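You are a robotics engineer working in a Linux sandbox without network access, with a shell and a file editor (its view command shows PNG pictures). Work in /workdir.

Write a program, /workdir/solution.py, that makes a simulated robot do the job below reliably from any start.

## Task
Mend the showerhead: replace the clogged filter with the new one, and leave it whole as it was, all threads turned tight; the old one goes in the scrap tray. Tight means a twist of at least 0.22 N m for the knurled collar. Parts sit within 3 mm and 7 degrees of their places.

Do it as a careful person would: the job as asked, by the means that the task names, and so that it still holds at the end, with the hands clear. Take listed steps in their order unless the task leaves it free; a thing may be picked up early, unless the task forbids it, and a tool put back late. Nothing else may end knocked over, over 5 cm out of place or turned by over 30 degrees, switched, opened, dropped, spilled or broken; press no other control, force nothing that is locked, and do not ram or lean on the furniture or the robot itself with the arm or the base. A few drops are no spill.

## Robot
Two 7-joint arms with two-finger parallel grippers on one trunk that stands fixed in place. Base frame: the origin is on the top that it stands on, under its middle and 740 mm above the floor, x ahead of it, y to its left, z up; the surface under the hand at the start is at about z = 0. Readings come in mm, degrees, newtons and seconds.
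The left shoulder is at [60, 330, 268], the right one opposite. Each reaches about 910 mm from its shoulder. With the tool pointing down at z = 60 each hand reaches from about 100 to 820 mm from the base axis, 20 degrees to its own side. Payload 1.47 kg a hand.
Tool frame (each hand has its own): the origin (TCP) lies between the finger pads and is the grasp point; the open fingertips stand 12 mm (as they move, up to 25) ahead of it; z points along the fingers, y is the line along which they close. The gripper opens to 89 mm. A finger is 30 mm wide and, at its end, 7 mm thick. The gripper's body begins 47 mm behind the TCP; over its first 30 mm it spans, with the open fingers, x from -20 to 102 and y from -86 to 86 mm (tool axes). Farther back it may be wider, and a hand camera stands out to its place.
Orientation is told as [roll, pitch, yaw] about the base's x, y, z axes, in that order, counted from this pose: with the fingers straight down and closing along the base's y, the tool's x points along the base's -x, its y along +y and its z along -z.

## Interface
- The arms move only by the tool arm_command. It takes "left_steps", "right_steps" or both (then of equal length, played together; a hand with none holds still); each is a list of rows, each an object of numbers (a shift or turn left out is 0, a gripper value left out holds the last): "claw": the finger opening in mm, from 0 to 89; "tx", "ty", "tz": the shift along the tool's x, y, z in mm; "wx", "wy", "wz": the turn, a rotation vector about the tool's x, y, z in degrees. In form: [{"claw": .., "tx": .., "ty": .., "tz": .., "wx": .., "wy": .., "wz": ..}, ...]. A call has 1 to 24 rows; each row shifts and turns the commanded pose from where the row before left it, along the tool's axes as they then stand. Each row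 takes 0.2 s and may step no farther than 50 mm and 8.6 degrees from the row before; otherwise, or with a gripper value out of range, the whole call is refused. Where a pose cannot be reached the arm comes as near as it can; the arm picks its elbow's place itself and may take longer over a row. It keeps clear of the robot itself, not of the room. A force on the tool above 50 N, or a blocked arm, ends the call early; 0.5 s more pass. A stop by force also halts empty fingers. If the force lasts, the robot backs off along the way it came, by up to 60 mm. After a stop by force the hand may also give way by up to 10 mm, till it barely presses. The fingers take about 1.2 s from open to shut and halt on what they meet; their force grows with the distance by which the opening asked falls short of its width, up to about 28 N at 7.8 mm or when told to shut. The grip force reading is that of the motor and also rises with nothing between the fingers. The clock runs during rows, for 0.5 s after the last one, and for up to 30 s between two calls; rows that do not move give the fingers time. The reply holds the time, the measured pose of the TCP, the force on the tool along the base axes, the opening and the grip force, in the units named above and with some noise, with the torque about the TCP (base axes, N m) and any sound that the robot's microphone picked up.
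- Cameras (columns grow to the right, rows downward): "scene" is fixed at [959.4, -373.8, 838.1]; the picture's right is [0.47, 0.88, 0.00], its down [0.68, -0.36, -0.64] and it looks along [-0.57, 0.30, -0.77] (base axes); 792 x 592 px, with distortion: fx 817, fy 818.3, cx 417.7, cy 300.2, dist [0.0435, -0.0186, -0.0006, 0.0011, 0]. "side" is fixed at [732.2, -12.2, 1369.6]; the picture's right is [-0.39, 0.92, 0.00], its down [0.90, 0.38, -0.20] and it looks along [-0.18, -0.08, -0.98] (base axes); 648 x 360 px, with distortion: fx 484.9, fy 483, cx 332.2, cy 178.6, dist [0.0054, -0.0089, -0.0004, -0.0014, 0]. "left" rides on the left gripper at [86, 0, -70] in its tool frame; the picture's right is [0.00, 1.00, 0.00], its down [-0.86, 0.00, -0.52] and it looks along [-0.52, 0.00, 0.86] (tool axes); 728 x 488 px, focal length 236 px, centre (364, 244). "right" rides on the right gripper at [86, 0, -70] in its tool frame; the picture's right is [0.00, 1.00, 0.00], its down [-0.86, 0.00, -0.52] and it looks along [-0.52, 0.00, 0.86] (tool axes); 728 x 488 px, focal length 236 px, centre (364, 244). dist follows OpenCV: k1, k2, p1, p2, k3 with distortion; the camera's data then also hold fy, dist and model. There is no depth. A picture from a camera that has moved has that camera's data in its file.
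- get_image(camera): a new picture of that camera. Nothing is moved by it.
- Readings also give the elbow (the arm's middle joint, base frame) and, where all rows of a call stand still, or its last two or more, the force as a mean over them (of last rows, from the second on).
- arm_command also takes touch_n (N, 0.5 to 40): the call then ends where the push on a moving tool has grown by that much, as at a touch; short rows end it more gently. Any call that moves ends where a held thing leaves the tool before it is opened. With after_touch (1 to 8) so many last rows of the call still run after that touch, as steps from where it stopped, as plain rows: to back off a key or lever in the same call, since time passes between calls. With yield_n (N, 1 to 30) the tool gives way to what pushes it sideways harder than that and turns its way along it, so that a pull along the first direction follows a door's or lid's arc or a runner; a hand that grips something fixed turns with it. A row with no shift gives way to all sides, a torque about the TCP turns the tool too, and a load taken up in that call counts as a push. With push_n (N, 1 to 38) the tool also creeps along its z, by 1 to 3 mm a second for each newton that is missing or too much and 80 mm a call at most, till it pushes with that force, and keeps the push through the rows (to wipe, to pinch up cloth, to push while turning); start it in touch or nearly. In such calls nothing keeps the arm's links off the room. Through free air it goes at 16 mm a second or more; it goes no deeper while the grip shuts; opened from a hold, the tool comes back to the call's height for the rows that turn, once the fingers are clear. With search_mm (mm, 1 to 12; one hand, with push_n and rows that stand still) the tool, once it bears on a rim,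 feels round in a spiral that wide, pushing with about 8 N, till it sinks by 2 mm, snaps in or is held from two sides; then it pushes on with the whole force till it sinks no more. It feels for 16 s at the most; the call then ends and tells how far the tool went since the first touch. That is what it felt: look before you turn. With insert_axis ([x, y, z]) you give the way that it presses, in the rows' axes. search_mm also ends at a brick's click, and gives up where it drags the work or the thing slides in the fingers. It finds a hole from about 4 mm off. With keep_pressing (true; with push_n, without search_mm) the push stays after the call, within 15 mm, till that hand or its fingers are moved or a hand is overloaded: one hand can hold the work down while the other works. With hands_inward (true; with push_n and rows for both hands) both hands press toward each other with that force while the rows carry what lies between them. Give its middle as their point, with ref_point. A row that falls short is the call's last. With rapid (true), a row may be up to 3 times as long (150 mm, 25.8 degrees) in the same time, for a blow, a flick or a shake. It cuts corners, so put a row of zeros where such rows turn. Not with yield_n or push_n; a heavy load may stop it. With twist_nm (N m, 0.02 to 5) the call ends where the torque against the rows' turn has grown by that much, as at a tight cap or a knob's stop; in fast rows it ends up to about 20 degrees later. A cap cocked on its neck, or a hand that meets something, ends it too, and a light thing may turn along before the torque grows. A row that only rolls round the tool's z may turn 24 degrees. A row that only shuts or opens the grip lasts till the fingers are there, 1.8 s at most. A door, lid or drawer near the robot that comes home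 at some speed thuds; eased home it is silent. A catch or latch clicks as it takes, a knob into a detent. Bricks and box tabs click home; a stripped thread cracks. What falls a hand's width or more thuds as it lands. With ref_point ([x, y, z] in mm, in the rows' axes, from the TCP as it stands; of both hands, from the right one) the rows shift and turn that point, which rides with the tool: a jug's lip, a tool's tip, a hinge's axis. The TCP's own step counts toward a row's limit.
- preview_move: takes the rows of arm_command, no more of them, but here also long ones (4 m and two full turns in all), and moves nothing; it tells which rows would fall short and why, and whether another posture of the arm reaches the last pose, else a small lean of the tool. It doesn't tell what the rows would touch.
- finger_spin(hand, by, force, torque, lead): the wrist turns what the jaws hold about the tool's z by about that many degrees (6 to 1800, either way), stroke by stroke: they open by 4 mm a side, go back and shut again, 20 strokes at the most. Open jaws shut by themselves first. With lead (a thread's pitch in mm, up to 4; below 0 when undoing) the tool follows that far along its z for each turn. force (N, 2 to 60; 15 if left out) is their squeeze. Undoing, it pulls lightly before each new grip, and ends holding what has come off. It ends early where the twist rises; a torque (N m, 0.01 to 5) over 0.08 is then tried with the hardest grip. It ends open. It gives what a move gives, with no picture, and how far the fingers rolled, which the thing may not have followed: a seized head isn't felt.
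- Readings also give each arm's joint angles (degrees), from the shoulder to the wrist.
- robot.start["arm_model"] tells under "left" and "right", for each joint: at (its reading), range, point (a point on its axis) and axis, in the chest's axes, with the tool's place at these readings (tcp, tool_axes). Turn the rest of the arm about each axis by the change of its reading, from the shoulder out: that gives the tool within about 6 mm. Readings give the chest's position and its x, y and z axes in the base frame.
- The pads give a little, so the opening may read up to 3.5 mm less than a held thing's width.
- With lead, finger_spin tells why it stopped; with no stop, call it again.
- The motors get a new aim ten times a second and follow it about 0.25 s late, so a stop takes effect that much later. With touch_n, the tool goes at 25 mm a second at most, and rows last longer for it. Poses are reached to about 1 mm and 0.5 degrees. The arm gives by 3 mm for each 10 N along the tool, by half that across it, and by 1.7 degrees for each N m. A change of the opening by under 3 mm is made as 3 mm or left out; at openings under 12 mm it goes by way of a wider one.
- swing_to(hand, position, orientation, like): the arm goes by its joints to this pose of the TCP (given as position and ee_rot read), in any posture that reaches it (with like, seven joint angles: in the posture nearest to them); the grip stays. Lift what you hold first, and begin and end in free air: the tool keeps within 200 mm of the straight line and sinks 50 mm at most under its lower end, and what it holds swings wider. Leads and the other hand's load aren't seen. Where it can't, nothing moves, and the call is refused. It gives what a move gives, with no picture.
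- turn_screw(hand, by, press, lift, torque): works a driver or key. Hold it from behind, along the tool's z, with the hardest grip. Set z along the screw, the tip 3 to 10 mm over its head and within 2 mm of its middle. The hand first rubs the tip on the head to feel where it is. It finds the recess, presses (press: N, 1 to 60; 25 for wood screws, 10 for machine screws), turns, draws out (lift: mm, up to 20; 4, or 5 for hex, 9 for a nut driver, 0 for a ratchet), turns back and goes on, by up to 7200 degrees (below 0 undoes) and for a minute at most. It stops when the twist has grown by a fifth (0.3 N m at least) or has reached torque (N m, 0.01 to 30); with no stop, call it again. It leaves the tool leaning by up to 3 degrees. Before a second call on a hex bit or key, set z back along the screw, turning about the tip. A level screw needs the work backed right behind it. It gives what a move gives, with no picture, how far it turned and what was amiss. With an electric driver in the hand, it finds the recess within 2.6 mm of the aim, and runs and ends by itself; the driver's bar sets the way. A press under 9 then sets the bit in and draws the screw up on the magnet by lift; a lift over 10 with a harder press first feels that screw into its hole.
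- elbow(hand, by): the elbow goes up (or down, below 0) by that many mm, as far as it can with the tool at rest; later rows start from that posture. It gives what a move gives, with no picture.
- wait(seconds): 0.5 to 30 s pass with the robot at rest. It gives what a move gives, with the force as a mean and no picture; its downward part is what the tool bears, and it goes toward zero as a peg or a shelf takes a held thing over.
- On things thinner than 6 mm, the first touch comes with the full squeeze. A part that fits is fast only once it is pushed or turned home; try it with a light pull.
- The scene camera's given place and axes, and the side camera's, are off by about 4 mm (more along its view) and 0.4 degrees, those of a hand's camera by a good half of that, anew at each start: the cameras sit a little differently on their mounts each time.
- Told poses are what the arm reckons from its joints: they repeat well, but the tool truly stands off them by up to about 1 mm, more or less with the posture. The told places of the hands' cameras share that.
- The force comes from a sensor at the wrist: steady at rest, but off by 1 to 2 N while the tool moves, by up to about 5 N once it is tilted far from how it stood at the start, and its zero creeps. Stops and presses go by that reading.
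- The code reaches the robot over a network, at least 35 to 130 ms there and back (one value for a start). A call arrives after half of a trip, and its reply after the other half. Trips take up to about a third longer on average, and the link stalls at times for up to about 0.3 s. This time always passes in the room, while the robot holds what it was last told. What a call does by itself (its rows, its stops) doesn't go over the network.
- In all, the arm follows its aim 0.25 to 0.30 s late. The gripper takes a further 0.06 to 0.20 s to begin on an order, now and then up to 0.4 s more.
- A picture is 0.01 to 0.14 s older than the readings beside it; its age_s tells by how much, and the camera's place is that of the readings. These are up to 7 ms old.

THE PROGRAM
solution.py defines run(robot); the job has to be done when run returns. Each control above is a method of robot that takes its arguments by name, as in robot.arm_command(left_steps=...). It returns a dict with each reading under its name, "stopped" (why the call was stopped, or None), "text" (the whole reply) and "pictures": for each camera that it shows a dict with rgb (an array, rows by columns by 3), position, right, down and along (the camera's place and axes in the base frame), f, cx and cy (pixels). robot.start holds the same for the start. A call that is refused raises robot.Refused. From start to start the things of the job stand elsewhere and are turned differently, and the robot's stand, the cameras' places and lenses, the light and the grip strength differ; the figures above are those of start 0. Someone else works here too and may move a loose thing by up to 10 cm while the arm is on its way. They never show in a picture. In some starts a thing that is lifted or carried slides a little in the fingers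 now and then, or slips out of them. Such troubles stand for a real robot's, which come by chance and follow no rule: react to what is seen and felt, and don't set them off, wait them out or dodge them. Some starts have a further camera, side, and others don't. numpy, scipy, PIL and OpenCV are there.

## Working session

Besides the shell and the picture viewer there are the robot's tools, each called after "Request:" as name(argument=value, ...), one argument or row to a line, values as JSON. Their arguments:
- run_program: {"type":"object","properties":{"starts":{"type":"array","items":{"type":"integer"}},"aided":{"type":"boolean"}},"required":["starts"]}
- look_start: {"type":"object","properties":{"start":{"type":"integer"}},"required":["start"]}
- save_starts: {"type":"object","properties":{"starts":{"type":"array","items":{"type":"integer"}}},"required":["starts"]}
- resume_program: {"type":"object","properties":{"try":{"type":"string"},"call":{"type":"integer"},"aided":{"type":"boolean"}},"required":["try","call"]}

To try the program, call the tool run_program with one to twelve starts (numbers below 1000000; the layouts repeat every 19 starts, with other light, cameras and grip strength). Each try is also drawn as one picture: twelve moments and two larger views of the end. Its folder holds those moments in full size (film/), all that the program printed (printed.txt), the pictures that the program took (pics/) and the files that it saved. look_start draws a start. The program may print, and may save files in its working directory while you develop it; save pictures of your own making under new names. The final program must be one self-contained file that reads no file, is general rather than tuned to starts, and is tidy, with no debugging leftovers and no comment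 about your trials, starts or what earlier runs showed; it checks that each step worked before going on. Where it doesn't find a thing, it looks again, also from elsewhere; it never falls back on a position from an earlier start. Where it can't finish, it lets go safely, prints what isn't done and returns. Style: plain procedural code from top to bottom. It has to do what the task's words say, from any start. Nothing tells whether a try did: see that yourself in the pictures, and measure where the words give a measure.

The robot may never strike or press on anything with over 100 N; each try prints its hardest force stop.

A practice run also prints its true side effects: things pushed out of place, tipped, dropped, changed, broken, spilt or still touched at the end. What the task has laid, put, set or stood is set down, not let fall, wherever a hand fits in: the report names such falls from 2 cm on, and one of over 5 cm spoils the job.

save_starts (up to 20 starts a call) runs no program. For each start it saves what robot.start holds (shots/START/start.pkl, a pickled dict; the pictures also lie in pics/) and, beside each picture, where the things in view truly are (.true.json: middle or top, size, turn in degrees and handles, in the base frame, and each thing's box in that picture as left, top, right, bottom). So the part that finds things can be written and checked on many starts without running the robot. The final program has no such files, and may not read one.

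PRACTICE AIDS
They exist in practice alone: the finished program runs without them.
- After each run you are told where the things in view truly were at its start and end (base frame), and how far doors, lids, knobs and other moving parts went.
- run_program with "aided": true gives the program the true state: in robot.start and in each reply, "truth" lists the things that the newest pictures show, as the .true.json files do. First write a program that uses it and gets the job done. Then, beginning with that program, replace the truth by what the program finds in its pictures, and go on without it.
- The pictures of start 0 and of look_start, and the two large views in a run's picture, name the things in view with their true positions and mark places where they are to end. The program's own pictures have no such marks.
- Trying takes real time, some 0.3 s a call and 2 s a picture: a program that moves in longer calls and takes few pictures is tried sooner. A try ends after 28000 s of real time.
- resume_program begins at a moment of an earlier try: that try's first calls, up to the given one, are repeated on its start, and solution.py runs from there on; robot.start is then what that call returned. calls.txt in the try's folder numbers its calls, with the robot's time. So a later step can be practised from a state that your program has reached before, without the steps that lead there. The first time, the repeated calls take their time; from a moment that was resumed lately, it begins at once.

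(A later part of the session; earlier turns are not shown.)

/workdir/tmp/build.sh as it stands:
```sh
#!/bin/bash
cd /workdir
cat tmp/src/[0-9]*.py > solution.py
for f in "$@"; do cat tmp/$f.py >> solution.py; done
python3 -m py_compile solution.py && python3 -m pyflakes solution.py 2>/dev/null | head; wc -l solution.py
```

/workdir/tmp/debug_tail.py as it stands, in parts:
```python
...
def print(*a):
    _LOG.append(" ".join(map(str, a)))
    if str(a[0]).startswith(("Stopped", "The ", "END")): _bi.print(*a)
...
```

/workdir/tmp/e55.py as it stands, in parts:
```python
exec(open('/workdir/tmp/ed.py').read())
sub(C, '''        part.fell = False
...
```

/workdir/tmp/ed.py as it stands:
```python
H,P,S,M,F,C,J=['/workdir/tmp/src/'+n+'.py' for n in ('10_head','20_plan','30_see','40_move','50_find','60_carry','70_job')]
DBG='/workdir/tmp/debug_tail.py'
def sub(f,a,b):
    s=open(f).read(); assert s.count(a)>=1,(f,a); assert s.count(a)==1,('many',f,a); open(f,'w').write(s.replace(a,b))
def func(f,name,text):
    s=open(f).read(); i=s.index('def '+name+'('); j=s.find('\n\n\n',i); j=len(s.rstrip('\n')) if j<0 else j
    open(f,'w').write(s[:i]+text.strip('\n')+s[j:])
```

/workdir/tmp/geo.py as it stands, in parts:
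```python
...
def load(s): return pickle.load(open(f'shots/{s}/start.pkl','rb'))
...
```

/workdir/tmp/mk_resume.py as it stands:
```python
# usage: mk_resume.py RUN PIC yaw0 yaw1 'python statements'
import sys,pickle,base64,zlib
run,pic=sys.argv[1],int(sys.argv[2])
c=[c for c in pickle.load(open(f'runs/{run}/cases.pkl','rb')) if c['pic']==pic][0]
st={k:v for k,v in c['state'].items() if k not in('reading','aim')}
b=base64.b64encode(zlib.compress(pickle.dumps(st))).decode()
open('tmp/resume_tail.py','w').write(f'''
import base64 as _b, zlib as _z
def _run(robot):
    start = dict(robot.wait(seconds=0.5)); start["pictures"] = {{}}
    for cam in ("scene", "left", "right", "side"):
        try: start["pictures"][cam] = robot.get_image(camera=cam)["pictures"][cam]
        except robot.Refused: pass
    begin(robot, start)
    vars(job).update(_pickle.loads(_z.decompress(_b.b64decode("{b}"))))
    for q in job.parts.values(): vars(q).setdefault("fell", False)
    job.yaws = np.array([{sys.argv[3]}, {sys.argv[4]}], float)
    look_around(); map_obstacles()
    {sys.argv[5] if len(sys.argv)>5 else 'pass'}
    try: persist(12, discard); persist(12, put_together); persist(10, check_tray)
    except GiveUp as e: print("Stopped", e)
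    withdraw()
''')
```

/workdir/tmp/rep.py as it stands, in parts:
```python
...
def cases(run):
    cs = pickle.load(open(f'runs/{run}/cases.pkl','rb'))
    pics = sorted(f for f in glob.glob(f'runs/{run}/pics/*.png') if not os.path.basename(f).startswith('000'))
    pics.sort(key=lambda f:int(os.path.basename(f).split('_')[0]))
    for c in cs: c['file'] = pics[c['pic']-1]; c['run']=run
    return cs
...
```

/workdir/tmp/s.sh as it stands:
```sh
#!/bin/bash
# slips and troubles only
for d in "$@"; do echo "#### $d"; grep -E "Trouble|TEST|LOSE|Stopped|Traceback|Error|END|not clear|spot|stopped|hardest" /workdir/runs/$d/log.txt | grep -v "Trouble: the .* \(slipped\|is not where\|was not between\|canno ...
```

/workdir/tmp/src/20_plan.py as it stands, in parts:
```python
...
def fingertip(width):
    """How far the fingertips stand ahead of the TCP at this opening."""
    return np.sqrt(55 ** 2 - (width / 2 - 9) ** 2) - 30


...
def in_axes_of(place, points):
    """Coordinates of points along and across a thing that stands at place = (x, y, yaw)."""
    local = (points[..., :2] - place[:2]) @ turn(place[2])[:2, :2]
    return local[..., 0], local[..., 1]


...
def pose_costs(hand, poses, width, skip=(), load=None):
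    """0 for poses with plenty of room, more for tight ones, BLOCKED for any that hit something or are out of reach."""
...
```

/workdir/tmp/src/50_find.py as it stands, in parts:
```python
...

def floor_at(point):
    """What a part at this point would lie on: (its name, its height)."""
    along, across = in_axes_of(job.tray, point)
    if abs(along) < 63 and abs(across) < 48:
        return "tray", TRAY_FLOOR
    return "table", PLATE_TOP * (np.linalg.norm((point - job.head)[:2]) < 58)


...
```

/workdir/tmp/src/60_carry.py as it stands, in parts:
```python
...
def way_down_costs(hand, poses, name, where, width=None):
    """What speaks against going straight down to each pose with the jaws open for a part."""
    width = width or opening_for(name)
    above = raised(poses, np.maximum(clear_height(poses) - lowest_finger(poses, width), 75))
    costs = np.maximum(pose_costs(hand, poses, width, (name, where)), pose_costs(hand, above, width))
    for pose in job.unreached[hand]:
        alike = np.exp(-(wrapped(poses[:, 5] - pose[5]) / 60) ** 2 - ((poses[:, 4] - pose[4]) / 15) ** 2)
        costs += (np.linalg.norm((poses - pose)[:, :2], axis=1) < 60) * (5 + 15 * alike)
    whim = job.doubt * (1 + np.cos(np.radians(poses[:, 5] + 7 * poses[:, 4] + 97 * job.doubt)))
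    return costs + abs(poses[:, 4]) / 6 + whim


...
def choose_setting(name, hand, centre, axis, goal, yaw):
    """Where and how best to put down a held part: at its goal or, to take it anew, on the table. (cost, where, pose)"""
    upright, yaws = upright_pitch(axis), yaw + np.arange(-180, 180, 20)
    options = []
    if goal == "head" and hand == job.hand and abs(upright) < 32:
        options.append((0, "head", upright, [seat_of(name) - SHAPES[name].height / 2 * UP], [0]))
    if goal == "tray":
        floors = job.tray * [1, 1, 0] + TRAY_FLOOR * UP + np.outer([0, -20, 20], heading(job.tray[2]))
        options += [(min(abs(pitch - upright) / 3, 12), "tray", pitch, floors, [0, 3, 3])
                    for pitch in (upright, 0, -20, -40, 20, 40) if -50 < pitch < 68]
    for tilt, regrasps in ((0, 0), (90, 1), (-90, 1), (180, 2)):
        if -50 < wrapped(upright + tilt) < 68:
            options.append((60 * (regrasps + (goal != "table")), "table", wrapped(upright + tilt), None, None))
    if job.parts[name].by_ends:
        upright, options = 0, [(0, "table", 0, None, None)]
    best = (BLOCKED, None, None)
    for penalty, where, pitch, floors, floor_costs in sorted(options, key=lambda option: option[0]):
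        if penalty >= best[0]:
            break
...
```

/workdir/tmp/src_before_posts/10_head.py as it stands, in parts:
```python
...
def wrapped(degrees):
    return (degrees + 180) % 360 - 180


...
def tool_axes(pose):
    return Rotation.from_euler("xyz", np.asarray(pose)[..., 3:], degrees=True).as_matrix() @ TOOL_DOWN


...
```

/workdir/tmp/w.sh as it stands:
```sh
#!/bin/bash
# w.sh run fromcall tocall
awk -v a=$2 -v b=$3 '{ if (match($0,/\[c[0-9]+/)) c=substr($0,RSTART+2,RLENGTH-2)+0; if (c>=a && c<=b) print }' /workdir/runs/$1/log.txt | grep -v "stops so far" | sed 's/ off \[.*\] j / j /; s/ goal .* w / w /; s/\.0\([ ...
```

```bash
cd /workdir; tmp/s.sh 055_start142 055_start139 055_start133; tmp/w.sh 055_start142 150 340 200 | grep -v "ROUTE" | tail -90
```

```text
#### 055_start142
spot [c13] new filter 0.64 ([457,260,30],[0,0,1])
TEST SLIP [c116] disc [301,194,112] pitch 0
TEST SLIP [c155] old filter [247,155,158] pitch 0
LOSE [c162] old filter absent [0.2,0.57] [300.7,194.1,74] TRUE [225,33,17] tilt 91
spot [c166] old filter 0.34 ([121,58,21.5],[-0.38,0.92,0])
LOSE [c171] old filter absent [0.08,0.21] [121,58,21.5] TRUE [225,33,17] tilt 91
LOSE [c176] old filter absent [0.15,0.39] [300.7,194.1,74] TRUE [225,33,17] tilt 91
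spot [c188] old filter 0.33 ([228,32,17.5],[-1,0,0])
spot PULL [c197] old filter [225.1,32.4,17.5] [-0.99,-0.1,0]
spot PULLED [c210] True [166.9,-63.2,17.5] [-0.04,1,-0] TRUE [155,-44,17] tilt 91
Trouble: the old filter lay too cramped to be taken.
Trouble: the old filter lies otherwise than was thought.
TEST SLIP [c237] old filter [158,92,77] pitch 0
spot [c244] old filter 0.27 ([207,94,21.5],[0.38,-0.92,0])
Trouble: the old filter lies otherwise than was thought.
Trouble: the old filter lies otherwise than was thought.
Trouble: the scrap tray has been moved.
Trouble: the scrap tray has been moved.
Trouble: something lies on the place.
Trouble: something lies on the place.
Trouble: something lies on the place.
Trouble: there is no room to put down the old filter.
Trouble: there is no room to put down the old filter.
Trouble: there is no room to put down the old filter.
Trouble: there is no room to put down the old filter.
Stopped: there is no room to put down the old filter. Not done: taking the clogged filter out; putting the showerhead together wit
Trouble: something lies on the place.
Trouble: something lies on the place.
TEST SLIP [c326] old filter [166,64,94] pitch 5
END [c331] cpu 185
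#### 055_start139
ROUTE not clear? [c2] left None low 379 blocked 1 max 3.6 [[401,286,391,0,0,-0],[381,208,550,0,0,94],[360,130,420,0,0,187]]
spot [c19] new filter 0.59 ([219,325,30],[0,0,1])
TEST SLIP [c116] disc [174,-0,112] pitch 0
TEST SLIP [c155] old filter [150,-59,158] pitch -15
LOSE [c162] old filter absent [0.11,0.35] [174.7,-0.2,74] TRUE [187,-175,17] tilt 91
spot [c166] old filter 0.24 ([191,-187,17.5],[-0.38,0.92,0])
TEST SLIP [c192] old filter [270,-144,76] pitch 0
spot [c199] old filter 0.19 ([266,-151,17.5],[0.38,-0.92,0])
spot [c207] old filter 0.28 ([283,-158,17.5],[0.71,-0.71,0])
Trouble: the old filter has slid in the fingers.
ROUTE not clear? [c247] right None low 75 blocked 0 max 5.3 [[88,-193,102,0,40,-207],[88,-193,106,0,40,-207],[272,9,106,0,0,-168],
TEST SLIP [c280] disc [228,-45,162] pitch 0
LOSE [c288] disc absent [0.07,0.18] [174.7,-0.2,101.5] TRUE [264,-71,5] tilt 0
spot [c292] disc 0.61 ([269,-82,4.5],[0,0,1])
END [c426] cpu 182
#### 055_start133
spot [c18] new filter 0.57 ([273,-78,30],[0,0,1])
TEST SLIP [c121] disc [467,-143,130] pitch 0
LOSE [c128] disc absent [0.09,0.2] [400,-75.6,101.5] TRUE [472,-161,5] tilt 0
spot [c132] disc 0.57 ([482,-163,4.5],[0,0,1])
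TEST SLIP [c155] old filter [704,-6,51] pitch 15
spot [c162] old filter 0.34 ([707,-6,34],[0,0,1])
TEST SLIP [c181] old filter [705,-5,105] pitch 15
spot [c187] old filter 0.41 ([728,-32,21.5],[-0.92,0.38,0])
spot PULL [c196] old filter [727.9,-32.9,23.1] [0.95,-0.29,0.07]
spot PULLED [c215] True [704.5,-20.6,21.4] [1,0.08,-0] TRUE [703,-20,21] tilt 91
Trouble: the old filter lay too cramped to be taken.
TEST SLIP [c302] collar [399,-75,138] pitch 0
LOSE [c357] old filter may have been moved with the scrap tray [] [704.5,-20.6,21.4] TRUE [703,-20,21] tilt 91
Trouble: the old filter may have been moved with the scrap tray.
spot [c370] old filter 0.33 ([645,413,17.5],[-0.92,-0.38,0])
spot [c379] old filter 0.27 ([710,-22,21.5],[1,0,0])
END [c386] cpu 154
LOSE [c162 p25 t308] old filter is not where it was expected [0.2,0.57] [300.7,194.1,74] TRUE [225,33,17] tilt 91 yaw 101.0
spot [c166 p29 t308] old filter 0.34 ([121,58,21.5],[-0.38,0.92,0])
travel [c169 p29 t326] right [121,58,100,0,0,240] j [63,-3,18,143,1,40,20] elb 4
LOSE [c171 p30 t327] old filter is not where it was expected [0.08,0.21] [121,58,21.5] TRUE [225,33,17] tilt 91 yaw 101.0
travel [c174 p30 t339] right [301,194,153,0,0,340] j [52,25,16,97,-8,59,-90] elb 25
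LOSE [c176 p31 t340] old filter is not where it was expected [0.15,0.39] [300.7,194.1,74] TRUE [225,33,17] tilt 91 yaw 101.0
travel [c178 p31 t348] left [460,180,420,0,0,-165] j [-13,-9,30,93,4,94,32] elb 21
make_way left [510,280,420,0,-0,-158] j [-18,-2,24,88,1,95,28] elb [101,320.8,563.1]
travel [c184 p31 t360] right [310,-30,340,0,0,106] j [43,-17,6,116,2,81,122] elb 10
spot [c188 p35 t360] old filter 0.33 ([228,32,17.5],[-1,0,0])
travel [c191 p35 t373] right [228,32,100,0,0,200] j [58,-1,7,142,-0,39,45] elb 1
sight [c193 p36 t374] old filter right [0.5,0.51] table [225.1,32.4,17.5] [-0.99,-0.1,0] TRUE [225,33,17] tilt 91 yaw 101.0
spot PULL [c197 p40 t374] old filter [225.1,32.4,17.5] [-0.99,-0.1,0]
travel [c200 p40 t390] right [226,26,93,0,2,280] j [58,-2,6,144,2,36,-37] elb 1
move [c201 p40 t393] False [226,26.6,28.5,-0.1,1.6,-80] w 71.6 
move [c203 p40 t400] False [154.8,-44.5,29.1,-0.2,1.6,-80] w 59.9 
travel [c208 p40 t408] right [154,-38,100,0,0,0] j [77,-19,-6,160,-3,40,-106] elb 9
sight [c210 p41 t409] old filter right [0.53,0.49] table [166.9,-63.2,17.5] [-0.04,1,-0] TRUE [155,-44,17] tilt 91 yaw -159.0
spot PULLED [c210 p41 t409] True [166.9,-63.2,17.5] [-0.04,1,-0] TRUE [155,-44,17] tilt 91 yaw -159.0
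Trouble: the old filter lay too cramped to be taken.
travel [c213 p41 t420] right [167,-63,97,0,0,-87] j [62,-23,7,163,5,40,-28] elb 14
sight [c215 p42 t422] old filter right [0.57,0.54] table [154.1,-44.8,17.5] [-0.99,-0.11,-0.01] TRUE [155,-44,17] tilt 91 yaw -159.0
Trouble: the old filter lies otherwise than was thought.
travel [c218 p42 t432] right [154,-45,97,0,0,-174] j [47,-22,26,161,15,40,54] elb 49
sight [c220 p43 t433] old filter right [0.62,0.6] table [162.2,-43.8,17.4] [1,0.08,0.01] TRUE [155,-44,17] tilt 91 yaw -159.0
move [c222 p43 t440] False [162.3,-44.2,33,-0.1,-0.1,-175.6] w 54.0 
sight [c224 p44 t442] old filter right [0.62] table [153.5,-44.8,17.2] [-0.99,-0.12,-0.01] TRUE [155,-44,17] tilt 91 yaw -159.0
move [c225 p44 t443] False [153.3,-45.4,32.5,-0.1,-0.1,-173.4] w 54.0 
sight [c227 p45 t444] old filter right [0.73] table [153.4,-45,16.9] [-0.99,-0.12,-0.01] TRUE [155,-44,17] tilt 91 yaw -159.0
travel [c231 p45 t452] right [158,92,108,0,0,-233] j [35,5,42,134,-5,42,134] elb 16
grip  [c233 p46 t453] old filter [0.71,0.72] in hand [-0.4,0.1,16.2] -90.9 change [-0.4,0.1,0.6] -> [158.4,92.2,91.7] TRUE [159,91,93] tilt 92 yaw 131.0
tray [c235 p48 t453] [158,92,10] was [158,92,15] [[153,94,4],None]
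TEST SLIP [c237 p48 t459] old filter [158,92,77] pitch 0 w 0.0
LOSE [c239 p48 t463] old filter slipped out of the fingers [] [157.7,92.3,76.7] TRUE [159,91,93] tilt 92 yaw 131.0
Trouble: the old filter slipped out of the fingers.
spot [c244 p52 t464] old filter 0.27 ([207,94,21.5],[0.38,-0.92,0])
travel [c247 p52 t476] right [207,94,100,0,0,140] j [32,9,40,131,-8,42,117] elb 29
sight [c249 p53 t477] old filter right [0.52,0.5] tray [198.2,78,21.5] [0.31,-0.95,-0] TRUE [199,86,21] tilt 91 yaw 14.0
preview: left hand would fall short: row 13,14,15,16,17,18,19,20,21,22,23,24 (row 13: the arm would meet the other arm; short by 30.0 mm and 1.0 degrees; no clear posture reaches the last pose from he
make_way right [460,-181,339,0,-0,-247] j [11,-10,9,110,2,81,86] elb [57.9,-321.9,566.1]
travel [c256 p53 t496] left [195,77,94,0,15,-162] j [56,-24,15,165,-15,38,100] elb 30
sight [c258 p54 t497] old filter left [0.34,0.57] tray [210.8,75.3,38] [-0.15,-0.26,-0.95] TRUE [199,86,21] tilt 91 yaw 14.0
Trouble: the old filter lies otherwise than was thought.
preview: right hand would fall short: row 20,21,22,23,24 (row 20: the arm would meet the other arm; short by 6.0 mm and 1.0 degrees; no clear posture reaches the last pose from here; it does with the 
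make_way left [460,229,340,-0,-0,-167] j [50,-15,-31,112,-8,81,34] elb [58.8,374,562.9]
travel [c265 p54 t519] right [211,75,111,0,0,-119] j [41,3,29,135,-2,42,10] elb 8
sight [c267 p55 t520] old filter right [0.39,0.51] tray [208.8,81.4,21.5] [0.32,-0.95,-0] TRUE [199,86,21] tilt 91 yaw 14.0
Trouble: the old filter lies otherwise than was thought.
travel [c270 p55 t532] right [209,81,97,0,0,-431] j [39,7,31,134,-5,41,-35] elb 17
sight [c272 p56 t533] old filter right [0.54,0.54] tray [204.8,81.8,21.5] [0.32,-0.95,-0] TRUE [199,86,21] tilt 91 yaw 14.0
move [c274 p56 t541] False [204.5,81.8,37.3,0.2,0.2,-71] w 54.4 
sight [c276 p57 t542] old filter right [0.57] tray [203.6,81.5,21.5] [0.31,-0.95,0.01] TRUE [199,86,21] tilt 91 yaw 14.0
travel [c280 p57 t553] right [158,92,109,0,0,-91] j [43,4,34,135,-3,42,-10] elb 11
grip  [c282 p58 t554] old filter [0.49,0.66] in hand [-1.1,-0.8,16.4] -85.6 change [-1.1,-0.8,0.6] -> [157.2,90.5,91.8] TRUE [156,99,92] tilt 91 yaw -1.0
tray [c284 p60 t554] [74,88,85] was [158,92,15] [[111,112,75],None]
Trouble: the scrap tray has been moved.
travel [c287 p60 t561] right [77,108,111,0,0,-131] j [51,5,37,133,-5,43,42] elb 16
grip  [c289 p61 t562] old filter [0.64,0.63] in hand [-1.2,-0.7,16.4] -85.6 change [-0.1,0,-0.1] -> [76.2,108,94.6] TRUE [80,114,95] tilt 92 yaw -41.0
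tray [c291 p63 t562] [-22,206,140] was [74,88,85] [[54,154,78],None]
Trouble: the scrap tray has been moved.
travel [c294 p63 t570] right [204,73,109,0,4,-191] j [44,3,28,136,-9,42,89] elb 7
grip  [c296 p64 t571] old filter [0.68,0.69] in hand [-1.2,-1.9,16.4] -85.6 change [0,-1.2,0] -> [204.8,74.6,93] TRUE [212,73,93] tilt 88 yaw -101.0
Trouble: something lies on the place.
travel [c299 p64 t582] right [155,3,109,0,4,49] j [75,-10,-2,148,2,45,-157] elb 2
grip  [c301 p65 t583] old filter [0.62,0.64] in hand [-1.1,-1.8,16.6] -85.6 change [0.1,0.1,0.2] -> [156,2.5,92] TRUE [151,-3,93] tilt 88 yaw 138.0
Trouble: something lies on the place.
make_way left [560,130,340,-0,0,-194] j [48,14,-32,83,8,85,3] elb [157,262.1,541]
travel [c307 p65 t596] right [351,315,109,0,4,-71] j [72,55,-14,56,16,67,-50] elb 22
grip  [c309 p66 t597] old filter [0.64,0.66] in hand [-1,-0.9,16.4] -85.6 change [0.1,1,-0.2] -> [349.6,314.3,92.6] TRUE [346,322,93] tilt 87 yaw 18.0
Trouble: something lies on the place.
Trouble: there is no room to put down the old filter.
Trouble: there is no room to put down the old filter.
Trouble: there is no room to put down the old filter.
Trouble: there is no room to put down the old filter.
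Stopped: there is no room to put down the old filter. Not done: taking the clogged filter out; putting the showerhead together with the new filter; getting the clogged filter into the scrap tray.
== [c309 p66 t597] bring ['old filter','table'] cpu 177
preview: right hand would fall short: row 7,8,9,13,14 (row 7: the arm would meet the other arm; short by 9.0 mm and 1.0 degrees; another posture of the arm reaches the last pose)
make_way left [-140,130,420,0,0,-352] j [100,-38,20,115,13,101,-53] elb [65,472.9,528.9]
travel [c316 p66 t616] right [133,123,109,0,4,-31] j [90,7,-11,130,8,42,-75] elb 6
grip  [c318 p67 t618] old filter [0.73,0.73] in hand [-0.9,-0.9,16.4] -85.6 change [0.2,-0,-0] -> [132,122.2,93.2] TRUE [125,126,94] tilt 88 yaw 58.0
Trouble: something lies on the place.
travel [c320 p67 t624] right [181,193,109,0,4,-151] j [100,21,-24,114,7,46,43] elb 37
grip  [c322 p68 t626] old filter [0.62,0.62] in hand [-0.4,-1.3,16] -85.6 change [0.4,-0.5,-0.4] -> [181.9,190.8,91.4] TRUE [188,195,91] tilt 89 yaw -59.0
Trouble: something lies on the place.
TEST SLIP [c326 p68 t635] old filter [166,64,94] pitch 5 w 0.0
LOSE [c328 p68 t640] old filter slipped out of the fingers [] [166,63.7,93.9] TRUE [188,195,91] tilt 89 yaw -59.0
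Trouble: the old filter slipped out of the fingers.
== [c328 p68 t640] get_clear [] cpu 184
travel [c331 p68 t647] right [360,-80,340,0,0,102] j [51,-17,-9,115,-2,82,120] elb 15
END [c331 p68 t647] cpu 185
```

View /workdir/runs/055_start142/film.png

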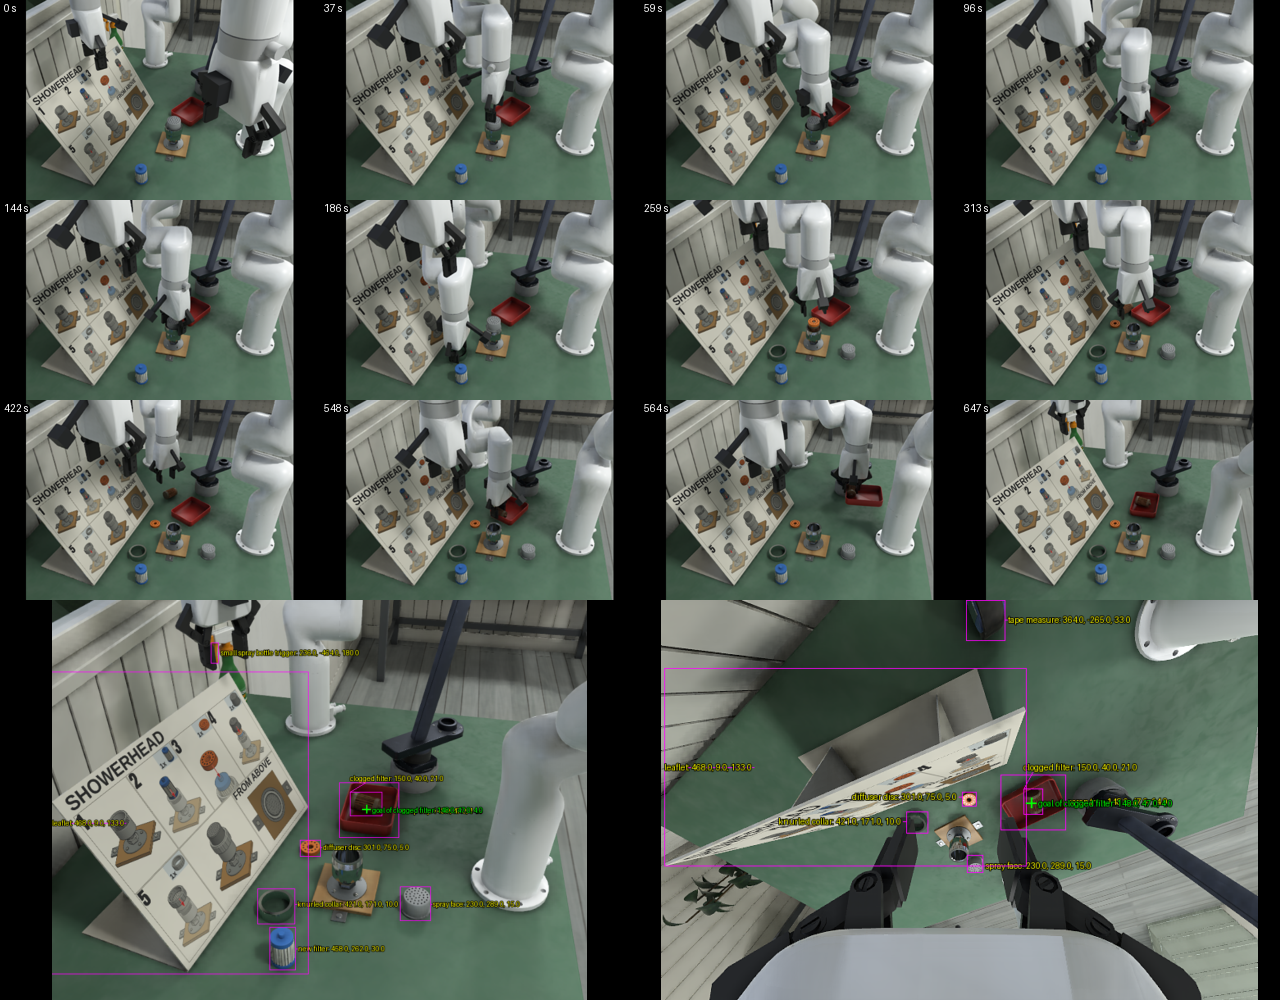

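```bash
cd /workdir; tmp/w.sh 055_start139 195 255 200 | grep -v "ROUTE"; tmp/w.sh 055_start139 405 430 200
```

```text
spot [c199 p37 t376] old filter 0.19 ([266,-151,17.5],[0.38,-0.92,0])
travel [c201 p37 t388] left [360,30,340,0,0,-116] j [44,-11,1,110,0,80,109] elb 1
travel [c203 p37 t391] right [460,-180,340,0,0,172] j [10,-10,9,109,2,81,27] elb 9
spot [c207 p41 t391] old filter 0.28 ([283,-158,17.5],[0.71,-0.71,0])
travel [c210 p41 t405] right [283,-158,100,0,0,280] j [34,-25,4,165,2,41,-64] elb 8
sight [c212 p42 t406] old filter right [0.34,0.51] table [273.2,-151.5,18.1] [0.6,-0.8,0.05] TRUE [269,-146,17] tilt 91 yaw -144.0
travel [c215 p42 t423] right [279,-159,101,0,-40,127] j [9,-11,3,156,42,62,36] elb 3
sight [c217 p43 t424] old filter right [0.52,0.56] table [265.7,-147.2,17.5] [-0.68,0.73,-0] TRUE [269,-146,17] tilt 91 yaw -144.0
move [c219 p43 t431] False [272.8,-154.4,29.1,0.1,-40,-227.2] w 54.0 
sight [c221 p44 t432] old filter right [0.72] table [265.8,-146.2,17.8] [-0.67,0.74,-0.02] TRUE [269,-146,17] tilt 91 yaw -144.0
travel [c226 p44 t442] right [86,-192,118,0,40,-207] j [98,-36,21,170,-13,76,146] elb 61
grip  [c228 p45 t443] old filter [0.75,0.83] in hand [-2.7,-0,13.1] -122.8 change [-1.8,-0,-2.6] -> [91.9,-195.1,105.8] TRUE [95,-196,108] tilt 171 yaw -163.0
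tray [c230 p47 t443] None was [94,-196,72.5] [[88,-204,4],None]
Trouble: the old filter has slid in the fingers.
travel [c232 p47 t448] right [88,-193,117,0,40,-207] j [98,-36,21,170,-13,76,146] elb 61
grip  [c234 p48 t449] old filter [0.87,0.87] in hand [-2.6,-0,13] -122.8 change [0.1,-0,-0.1] -> [93.5,-196.1,104.8] TRUE [97,-197,107] tilt 171 yaw -163.0
tray [c236 p50 t449] None was [94,-196,72.5] [[88,-204,4],None]
move [c238 p50 t456] True [88.1,-193.3,44,0.2,39.7,-207] w 35.3 [93.7,-196.2,32.3]
sight [c241 p51 t458] old filter right [0.48,0.5] tray [118.4,-188.7,21.5] [-0.38,-0.92,0.01] TRUE [115,-207,32] tilt 131 yaw -152.0
== [c242 p51 t462] put_together [] cpu 133
preview: right hand would fall short: row 12,13,14,15,16,17,18,19,20,21,22,23,24 (row 12: the arm would meet the other arm; short by 20.0 mm and 1.0 degrees; another posture of the arm reaches the las
make_way left [460,130,420,0,-0,205] j [37,-3,-10,89,-0,94,52] elb [93.2,317,563.8]
travel [c248 p51 t473] right [220,325,106,0,-15,175] j [81,55,-19,57,31,77,65] elb 29
sight [c250 p52 t474] new filter right [0.76] table [220.4,325.1,30] [0,0,1] TRUE [221,326,30] tilt 0 yaw -173.0
move [c252 p52 t478] False [221.7,325.2,65.1,0.3,-15.3,-185.2] w 53.6 
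sight [c254 p53 t480] new filter right [0.7] table [220.3,325.5,29.9] [0,0.01,1] TRUE [221,326,30] tilt 0 yaw -173.0
move [c410 p80 t768] True [174.7,-0.3,92,-0.1,-0.1,-57.2] w 56.0 
down True [0.63] 79 [174.6  -0.2  84.2] TRUE [175,0,79] tilt 0 yaw 15.0 TRUE [176,0,96] tilt 0 yaw -90.0
The collar is tightened with 0.50 N m.
== [c420 p81 t778] check_tray [] cpu 180
tray [c424 p85 t778] [102,-208,70] was [94,-196,72.5] [[89,-204,4],None]
== [c424 p85 t778] get_clear [] cpu 182
travel [c426 p85 t785] right [360,-80,340,0,0,157] j [32,-17,7,116,2,81,61] elb 11
The new filter is in,the showerhead is whole and tight,and the clogged filter is in the scrap tray.
END [c426 p85 t785] cpu 182
```

View /workdir/runs/055_start139/film.png

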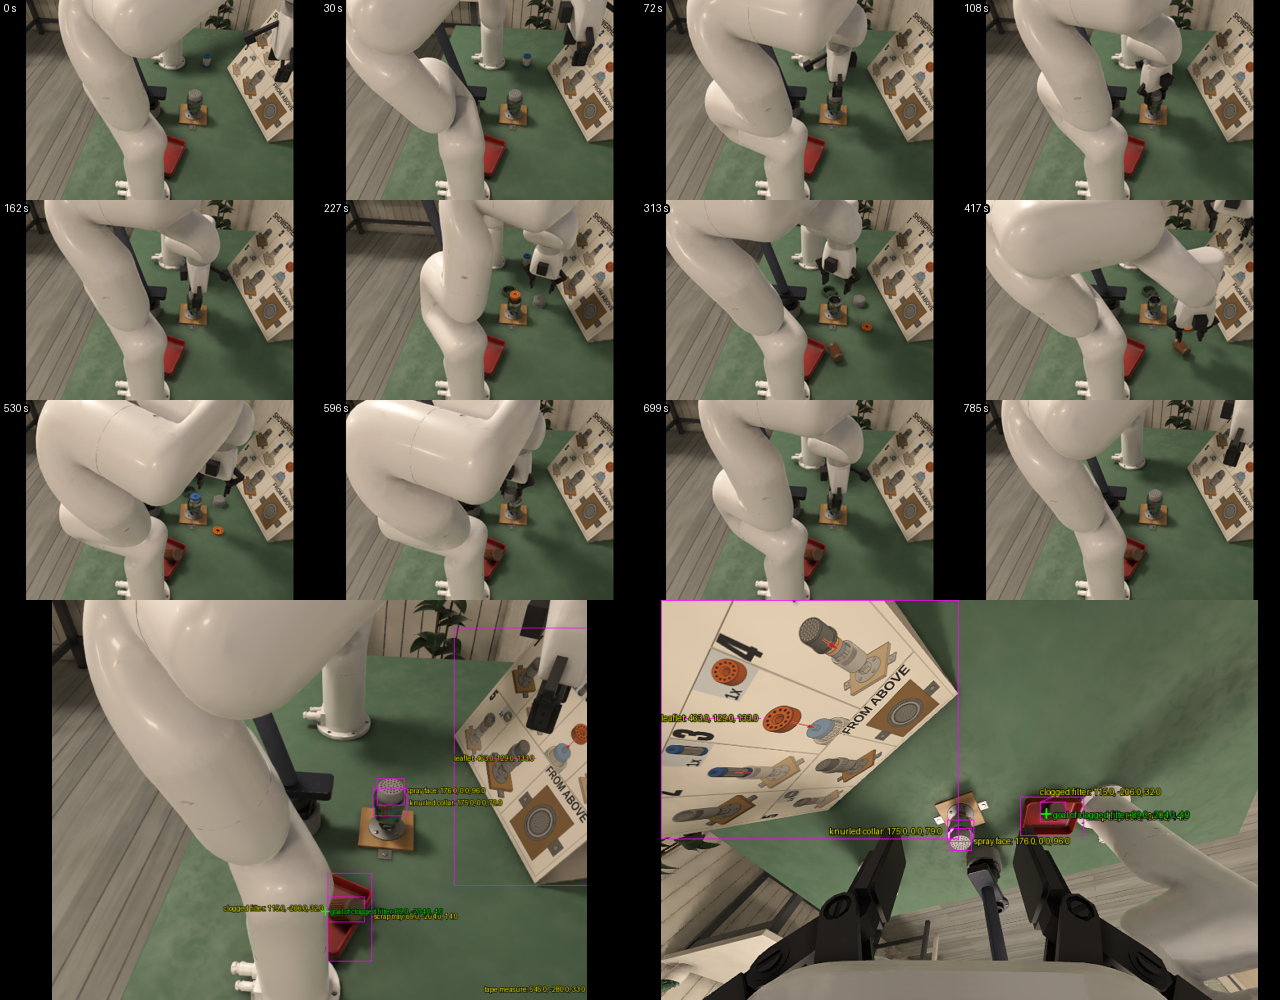

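```bash
cd /workdir; cat > tmp/e56.py <<'EOF'
exec(open('/workdir/tmp/ed.py').read())
sub(F, '''def floor_at(point):
    """What a part at this point would lie on: (its name, its height)."""
    along, across = in_axes_of(job.tray, point)
    if abs(along) < 63 and abs(across) < 48:
        return''', '''def over_tray(points):
    along, across = in_axes_of(job.tray, points)
    return (abs(along) < 63) & (abs(across) < 48)


def floor_at(point):
    """What a part at this point would lie on: (its name, its height)."""
    if over_tray(point):
        return''')
sub(C, '''    """What speaks against going straight down to each pose with the jaws open for a part."""''',
'''    """What speaks against going straight down to each pose with the jaws open for a part, and not astride the tray."""''')
sub(C, '''pose_costs(hand, above, width))
    for pose in job.unreached''', '''pose_costs(hand, above, width))
    for side in (1, -1):
        tips = poses[:, :3] + tool_axes(poses) @ [0, side * width / 2, fingertip(width)]
        costs[over_tray(tips) != (where == "tray")] = BLOCKED
    for pose in job.unreached''')
sub(C, '''        options += [(min(abs(pitch - upright) / 3, 12), "tray", pitch, floors, [0, 3, 3])
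                    for pitch in (upright, 0, -20, -40, 20, 40) if -50 < pitch < 68]
''', '''        for pitch in (upright, 0, -20, -40, 20, 40):
            toppling = np.interp(abs(wrapped(pitch - upright)), (0, 35, 60, 90, 180), (0, 12, 13, 10, 30))
            if -50 < pitch < 68:
                options.append((toppling, "tray", pitch, floors, [0, 3, 3]))
''')
EOF
python3 tmp/e56.py; awk 'length>120' tmp/src/*.py; grep -n "" runs/055_start142/calls.txt | sed -n 238,252p; python3 - <<'EOF'
import pickle
for c in pickle.load(open('/workdir/runs/055_start142/cases.pkl','rb')):
    if 44<c['pic']<56: print(c['pic'], c['subject'], c['hand'], c['state']['parts']['old filter'].where)
EOF
grep "   hand " runs/055_start142/log.txt
```

```text
238:238 461.2 s wait
239:239 463.1 s arm_command
240:240 463.9 s arm_command
241:241 464.1 s get_image
242:242 464.5 s get_image
243:243 464.8 s get_image
244:244 465.1 s get_image
245:245 473.2 s arm_command
246:246 474.1 s preview_move
247:247 475.6 s arm_command
248:248 476.7 s wait
249:249 476.8 s get_image
250:250 484.0 s arm_command
251:251 484.8 s preview_move
252:252 486.0 s preview_move
45 old filter right table
46 old filter right hand
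53 old filter right tray
54 old filter left tray
55 old filter right tray
   hand right [190. 310.] [130.0, 370.0]
```

```bash
cd /workdir; python3 tmp/mk_resume.py 055_start142 46 190 310 'p=job.parts["old filter"]; p.where,p.centre,p.axis,p.misses,p.searches,p.fell="lost",np.array([158,92,77.]),UP,[np.array([158,92,77.])],0,True'; tmp/build.sh debug_tail resume_tail; awk 'length>120' tmp/src/*.py
```

```text
1930 solution.py
```

Request:
resume_program(
  try="runs/055_start142",
  call=240,
  aided=true,
)

```text
start 142: the program ran to its end; ended at 820 s after 194 calls; force stops 0; side effects: none; picture: runs/056_start142/film.png
truly, at the start (base frame, mm): new filter middle [458.0, 262.0, 30.0], turned 102.0 degrees; spray face middle [301.0, 194.0, 96.0], turned -135.0 degrees; knurled collar middle [301.0, 194.0, 79.0], turned -135.0 degrees; scrap tray top [153.0, 94.0, 4.0], turned -165.0 degrees; leaflet middle [468.0, 9.0, 133.0], turned -145.0 degrees; scrap tray middle [153.0, 94.0, 14.0], turned -165.0 degrees
truly, at the end (base frame, mm): spray face middle [301.0, 194.0, 96.0], turned -144.0 degrees; knurled collar middle [301.0, 194.0, 79.0], turned -23.0 degrees; clogged filter middle [199.0, 86.0, 21.0], turned 14.0 degrees; scrap tray top [154.0, 91.0, 4.0], turned -165.0 degrees; leaflet middle [468.0, 9.0, 133.0], turned -145.0 degrees; scrap tray middle [154.0, 91.0, 14.0], turned -165.0 degrees
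truly, parts that move: small spray bottle trigger turns from 0 (shut) to 20 (open) degrees: -0 at the start, -0 to -0 on the way, -0 at the end
The collar is tightened with 0.52 N m.
END [c194 p46 t820] cpu 75
```

```bash
cd /workdir; tmp/w.sh 056_start142 0 90 200 | grep -v ROUTE | head -50; tmp/s.sh 056_start142
```

```text
== [c9 p8 t465] discard [] cpu 3
spot [c13 p12 t465] old filter 0.26 ([207,94,21.5],[0.38,-0.92,0])
preview: left hand would fall short: row 20,21,22,23,24 (row 20: the arm would meet the other arm; short by 25.0 mm and 0.0 degrees; no clear posture reaches the last pose from here; it does with the 
make_way right [460,19,420,0,0,132] j [18,18,31,65,-9,100,94] elb [176,-264,534]
travel [c20 p12 t490] left [207,94,100,0,0,200] j [34,-28,27,164,19,42,64] elb 62
sight [c22 p13 t491] old filter left [0.25,0.5] tray [218.9,79.4,33.3] [-0.32,-0.3,-0.9] TRUE [199,86,21] tilt 91 yaw 14.0
spot PULL [c26 p17 t491] old filter [218.9,79.4,33.3] [-0.32,-0.3,-0.9]
spot PULLED [c26 p17 t491] False [218.9,79.4,33.3] [-0.32,-0.3,-0.9] TRUE [199,86,21] tilt 91 yaw 14.0
LOSE [c26 p17 t491] old filter cannot be taken where it seems to be [] [218.9,79.4,33.3] TRUE [199,86,21] tilt 91 yaw 14.0
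Trouble: the old filter cannot be taken where it seems to be.
travel [c28 p17 t508] left [410,230,340,0,0,-143] j [13,-22,2,120,1,82,52] elb 6
travel [c30 p17 t511] right [260,-30,420,0,0,127] j [16,-24,29,105,12,96,97] elb 69
spot [c34 p21 t511] old filter 0.26 ([207,95,21.5],[0.38,-0.92,0])
travel [c37 p21 t525] right [207,95,100,0,0,220] j [33,9,38,131,-8,42,37] elb 28
sight [c39 p22 t527] old filter right [0.34,0.53] tray [216.7,80.5,33.1] [-0.25,-0.47,-0.84] TRUE [199,86,21] tilt 91 yaw 14.0
== [c39 p22 t527] put_together [] cpu 43
preview: right hand would fall short: row 17,18,19,20 (row 17: the arm would meet the other arm; short by 20.0 mm and 2.0 degrees; no clear posture reaches the last pose from here; it does with the to
make_way left [560,330,420,0,0,-152] j [6,8,-7,76,1,96,27] elb [152.1,326.1,551]
travel [c45 p22 t544] right [456,259,106,0,15,250] j [34,49,30,76,-25,47,-2] elb 66
sight [c47 p23 t545] new filter right [0.96] table [458,261.3,30] [-0,0,1] TRUE [458,262,30] tilt 0 yaw 102.0
move [c49 p23 t550] False [457.3,259.9,66.4,0,14.9,249.8] w 54.4 
sight [c51 p24 t551] new filter right [0.94] table [458,261.1,29.9] [-0.01,0,1] TRUE [458,262,30] tilt 0 yaw 102.0
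travel [c55 p24 t559] right [285,151,195,0,15,250] j [22,6,44,123,-4,38,-3] elb 18
grip  [c57 p25 t560] new filter [0.66,0.66] in hand [-8.4,0,36.1] 14.9 change [-0.2,0,0.1] -> [286.2,151.6,157.5] TRUE [286,153,158] tilt 0 yaw 102.0
move [c60 p25 t570] False [300.3,193.4,110.7,0,14.9,249.8] w 33.7 [300.7,194.5,73.7]
sight [c63 p26 t573] new filter right [0.82] head [300.6,194.5,73.9] [0,0,1] TRUE [301,195,74] tilt 0 yaw 102.0
travel [c67 p26 t580] right [301,74,97,0,0,-50] j [8,18,52,126,-20,45,-56] elb 68
sight [c69 p27 t581] disc right [0.96] table [301.2,74.3,4.5] [-0,0,1] TRUE [301,75,5] tilt 0 yaw -74.0
move [c71 p27 t587] False [300.5,74.2,25.1,-0.1,0,309.7] w 54.4 
sight [c73 p28 t588] disc right [0.95] table [301,74.4,4.4] [-0.01,0,1] TRUE [301,75,5] tilt 0 yaw -74.0
travel [c78 p28 t596] right [330,159,153,0,0,310] j [44,22,20,103,-8,57,-63] elb 29
grip  [c80 p29 t598] disc [0.85,0.85] in hand [-0.3,-0,21.2] 0.4 change [-0.2,-0,0.3] -> [329.3,158.9,132] TRUE [329,160,132] tilt 0 yaw -74.0
sight [c82 p30 t600] new filter right [0.91] head [301.1,194.7,74] [-0,0,1] TRUE [301,195,74] tilt 0 yaw 102.0
move [c84 p30 t606] False [301.5,194.9,122.3,0.1,0.6,309.7] w 35.6 [301.6,194.9,101.1]
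sight [c87 p31 t608] disc right [0.93] head [301.4,194.8,101.4] [-0,0,1] TRUE [301,195,102] tilt 0 yaw -74.0
make_way left [460,180,420,0,0,-185] j [16,-7,4,93,0,94,15] elb [71.9,323,565.1]
#### 056_start142
spot [c13] old filter 0.26 ([207,94,21.5],[0.38,-0.92,0])
ROUTE not clear? [c16] right None low 75 blocked 0 max 9.6 [[158,92,97,0,0,127],[349,166,420,0,0,118],[460,20,420,0,0,132]]
spot PULL [c26] old filter [218.9,79.4,33.3] [-0.32,-0.3,-0.9]
spot PULLED [c26] False [218.9,79.4,33.3] [-0.32,-0.3,-0.9] TRUE [199,86,21] tilt 91
LOSE [c26] old filter cannot be taken where it seems to be [] [218.9,79.4,33.3] TRUE [199,86,21] tilt 91
spot [c34] old filter 0.26 ([207,95,21.5],[0.38,-0.92,0])
END [c194] cpu 75
```

```bash
cd /workdir; tmp/build.sh debug_tail slip_tail
```

```text
1937 solution.py
```

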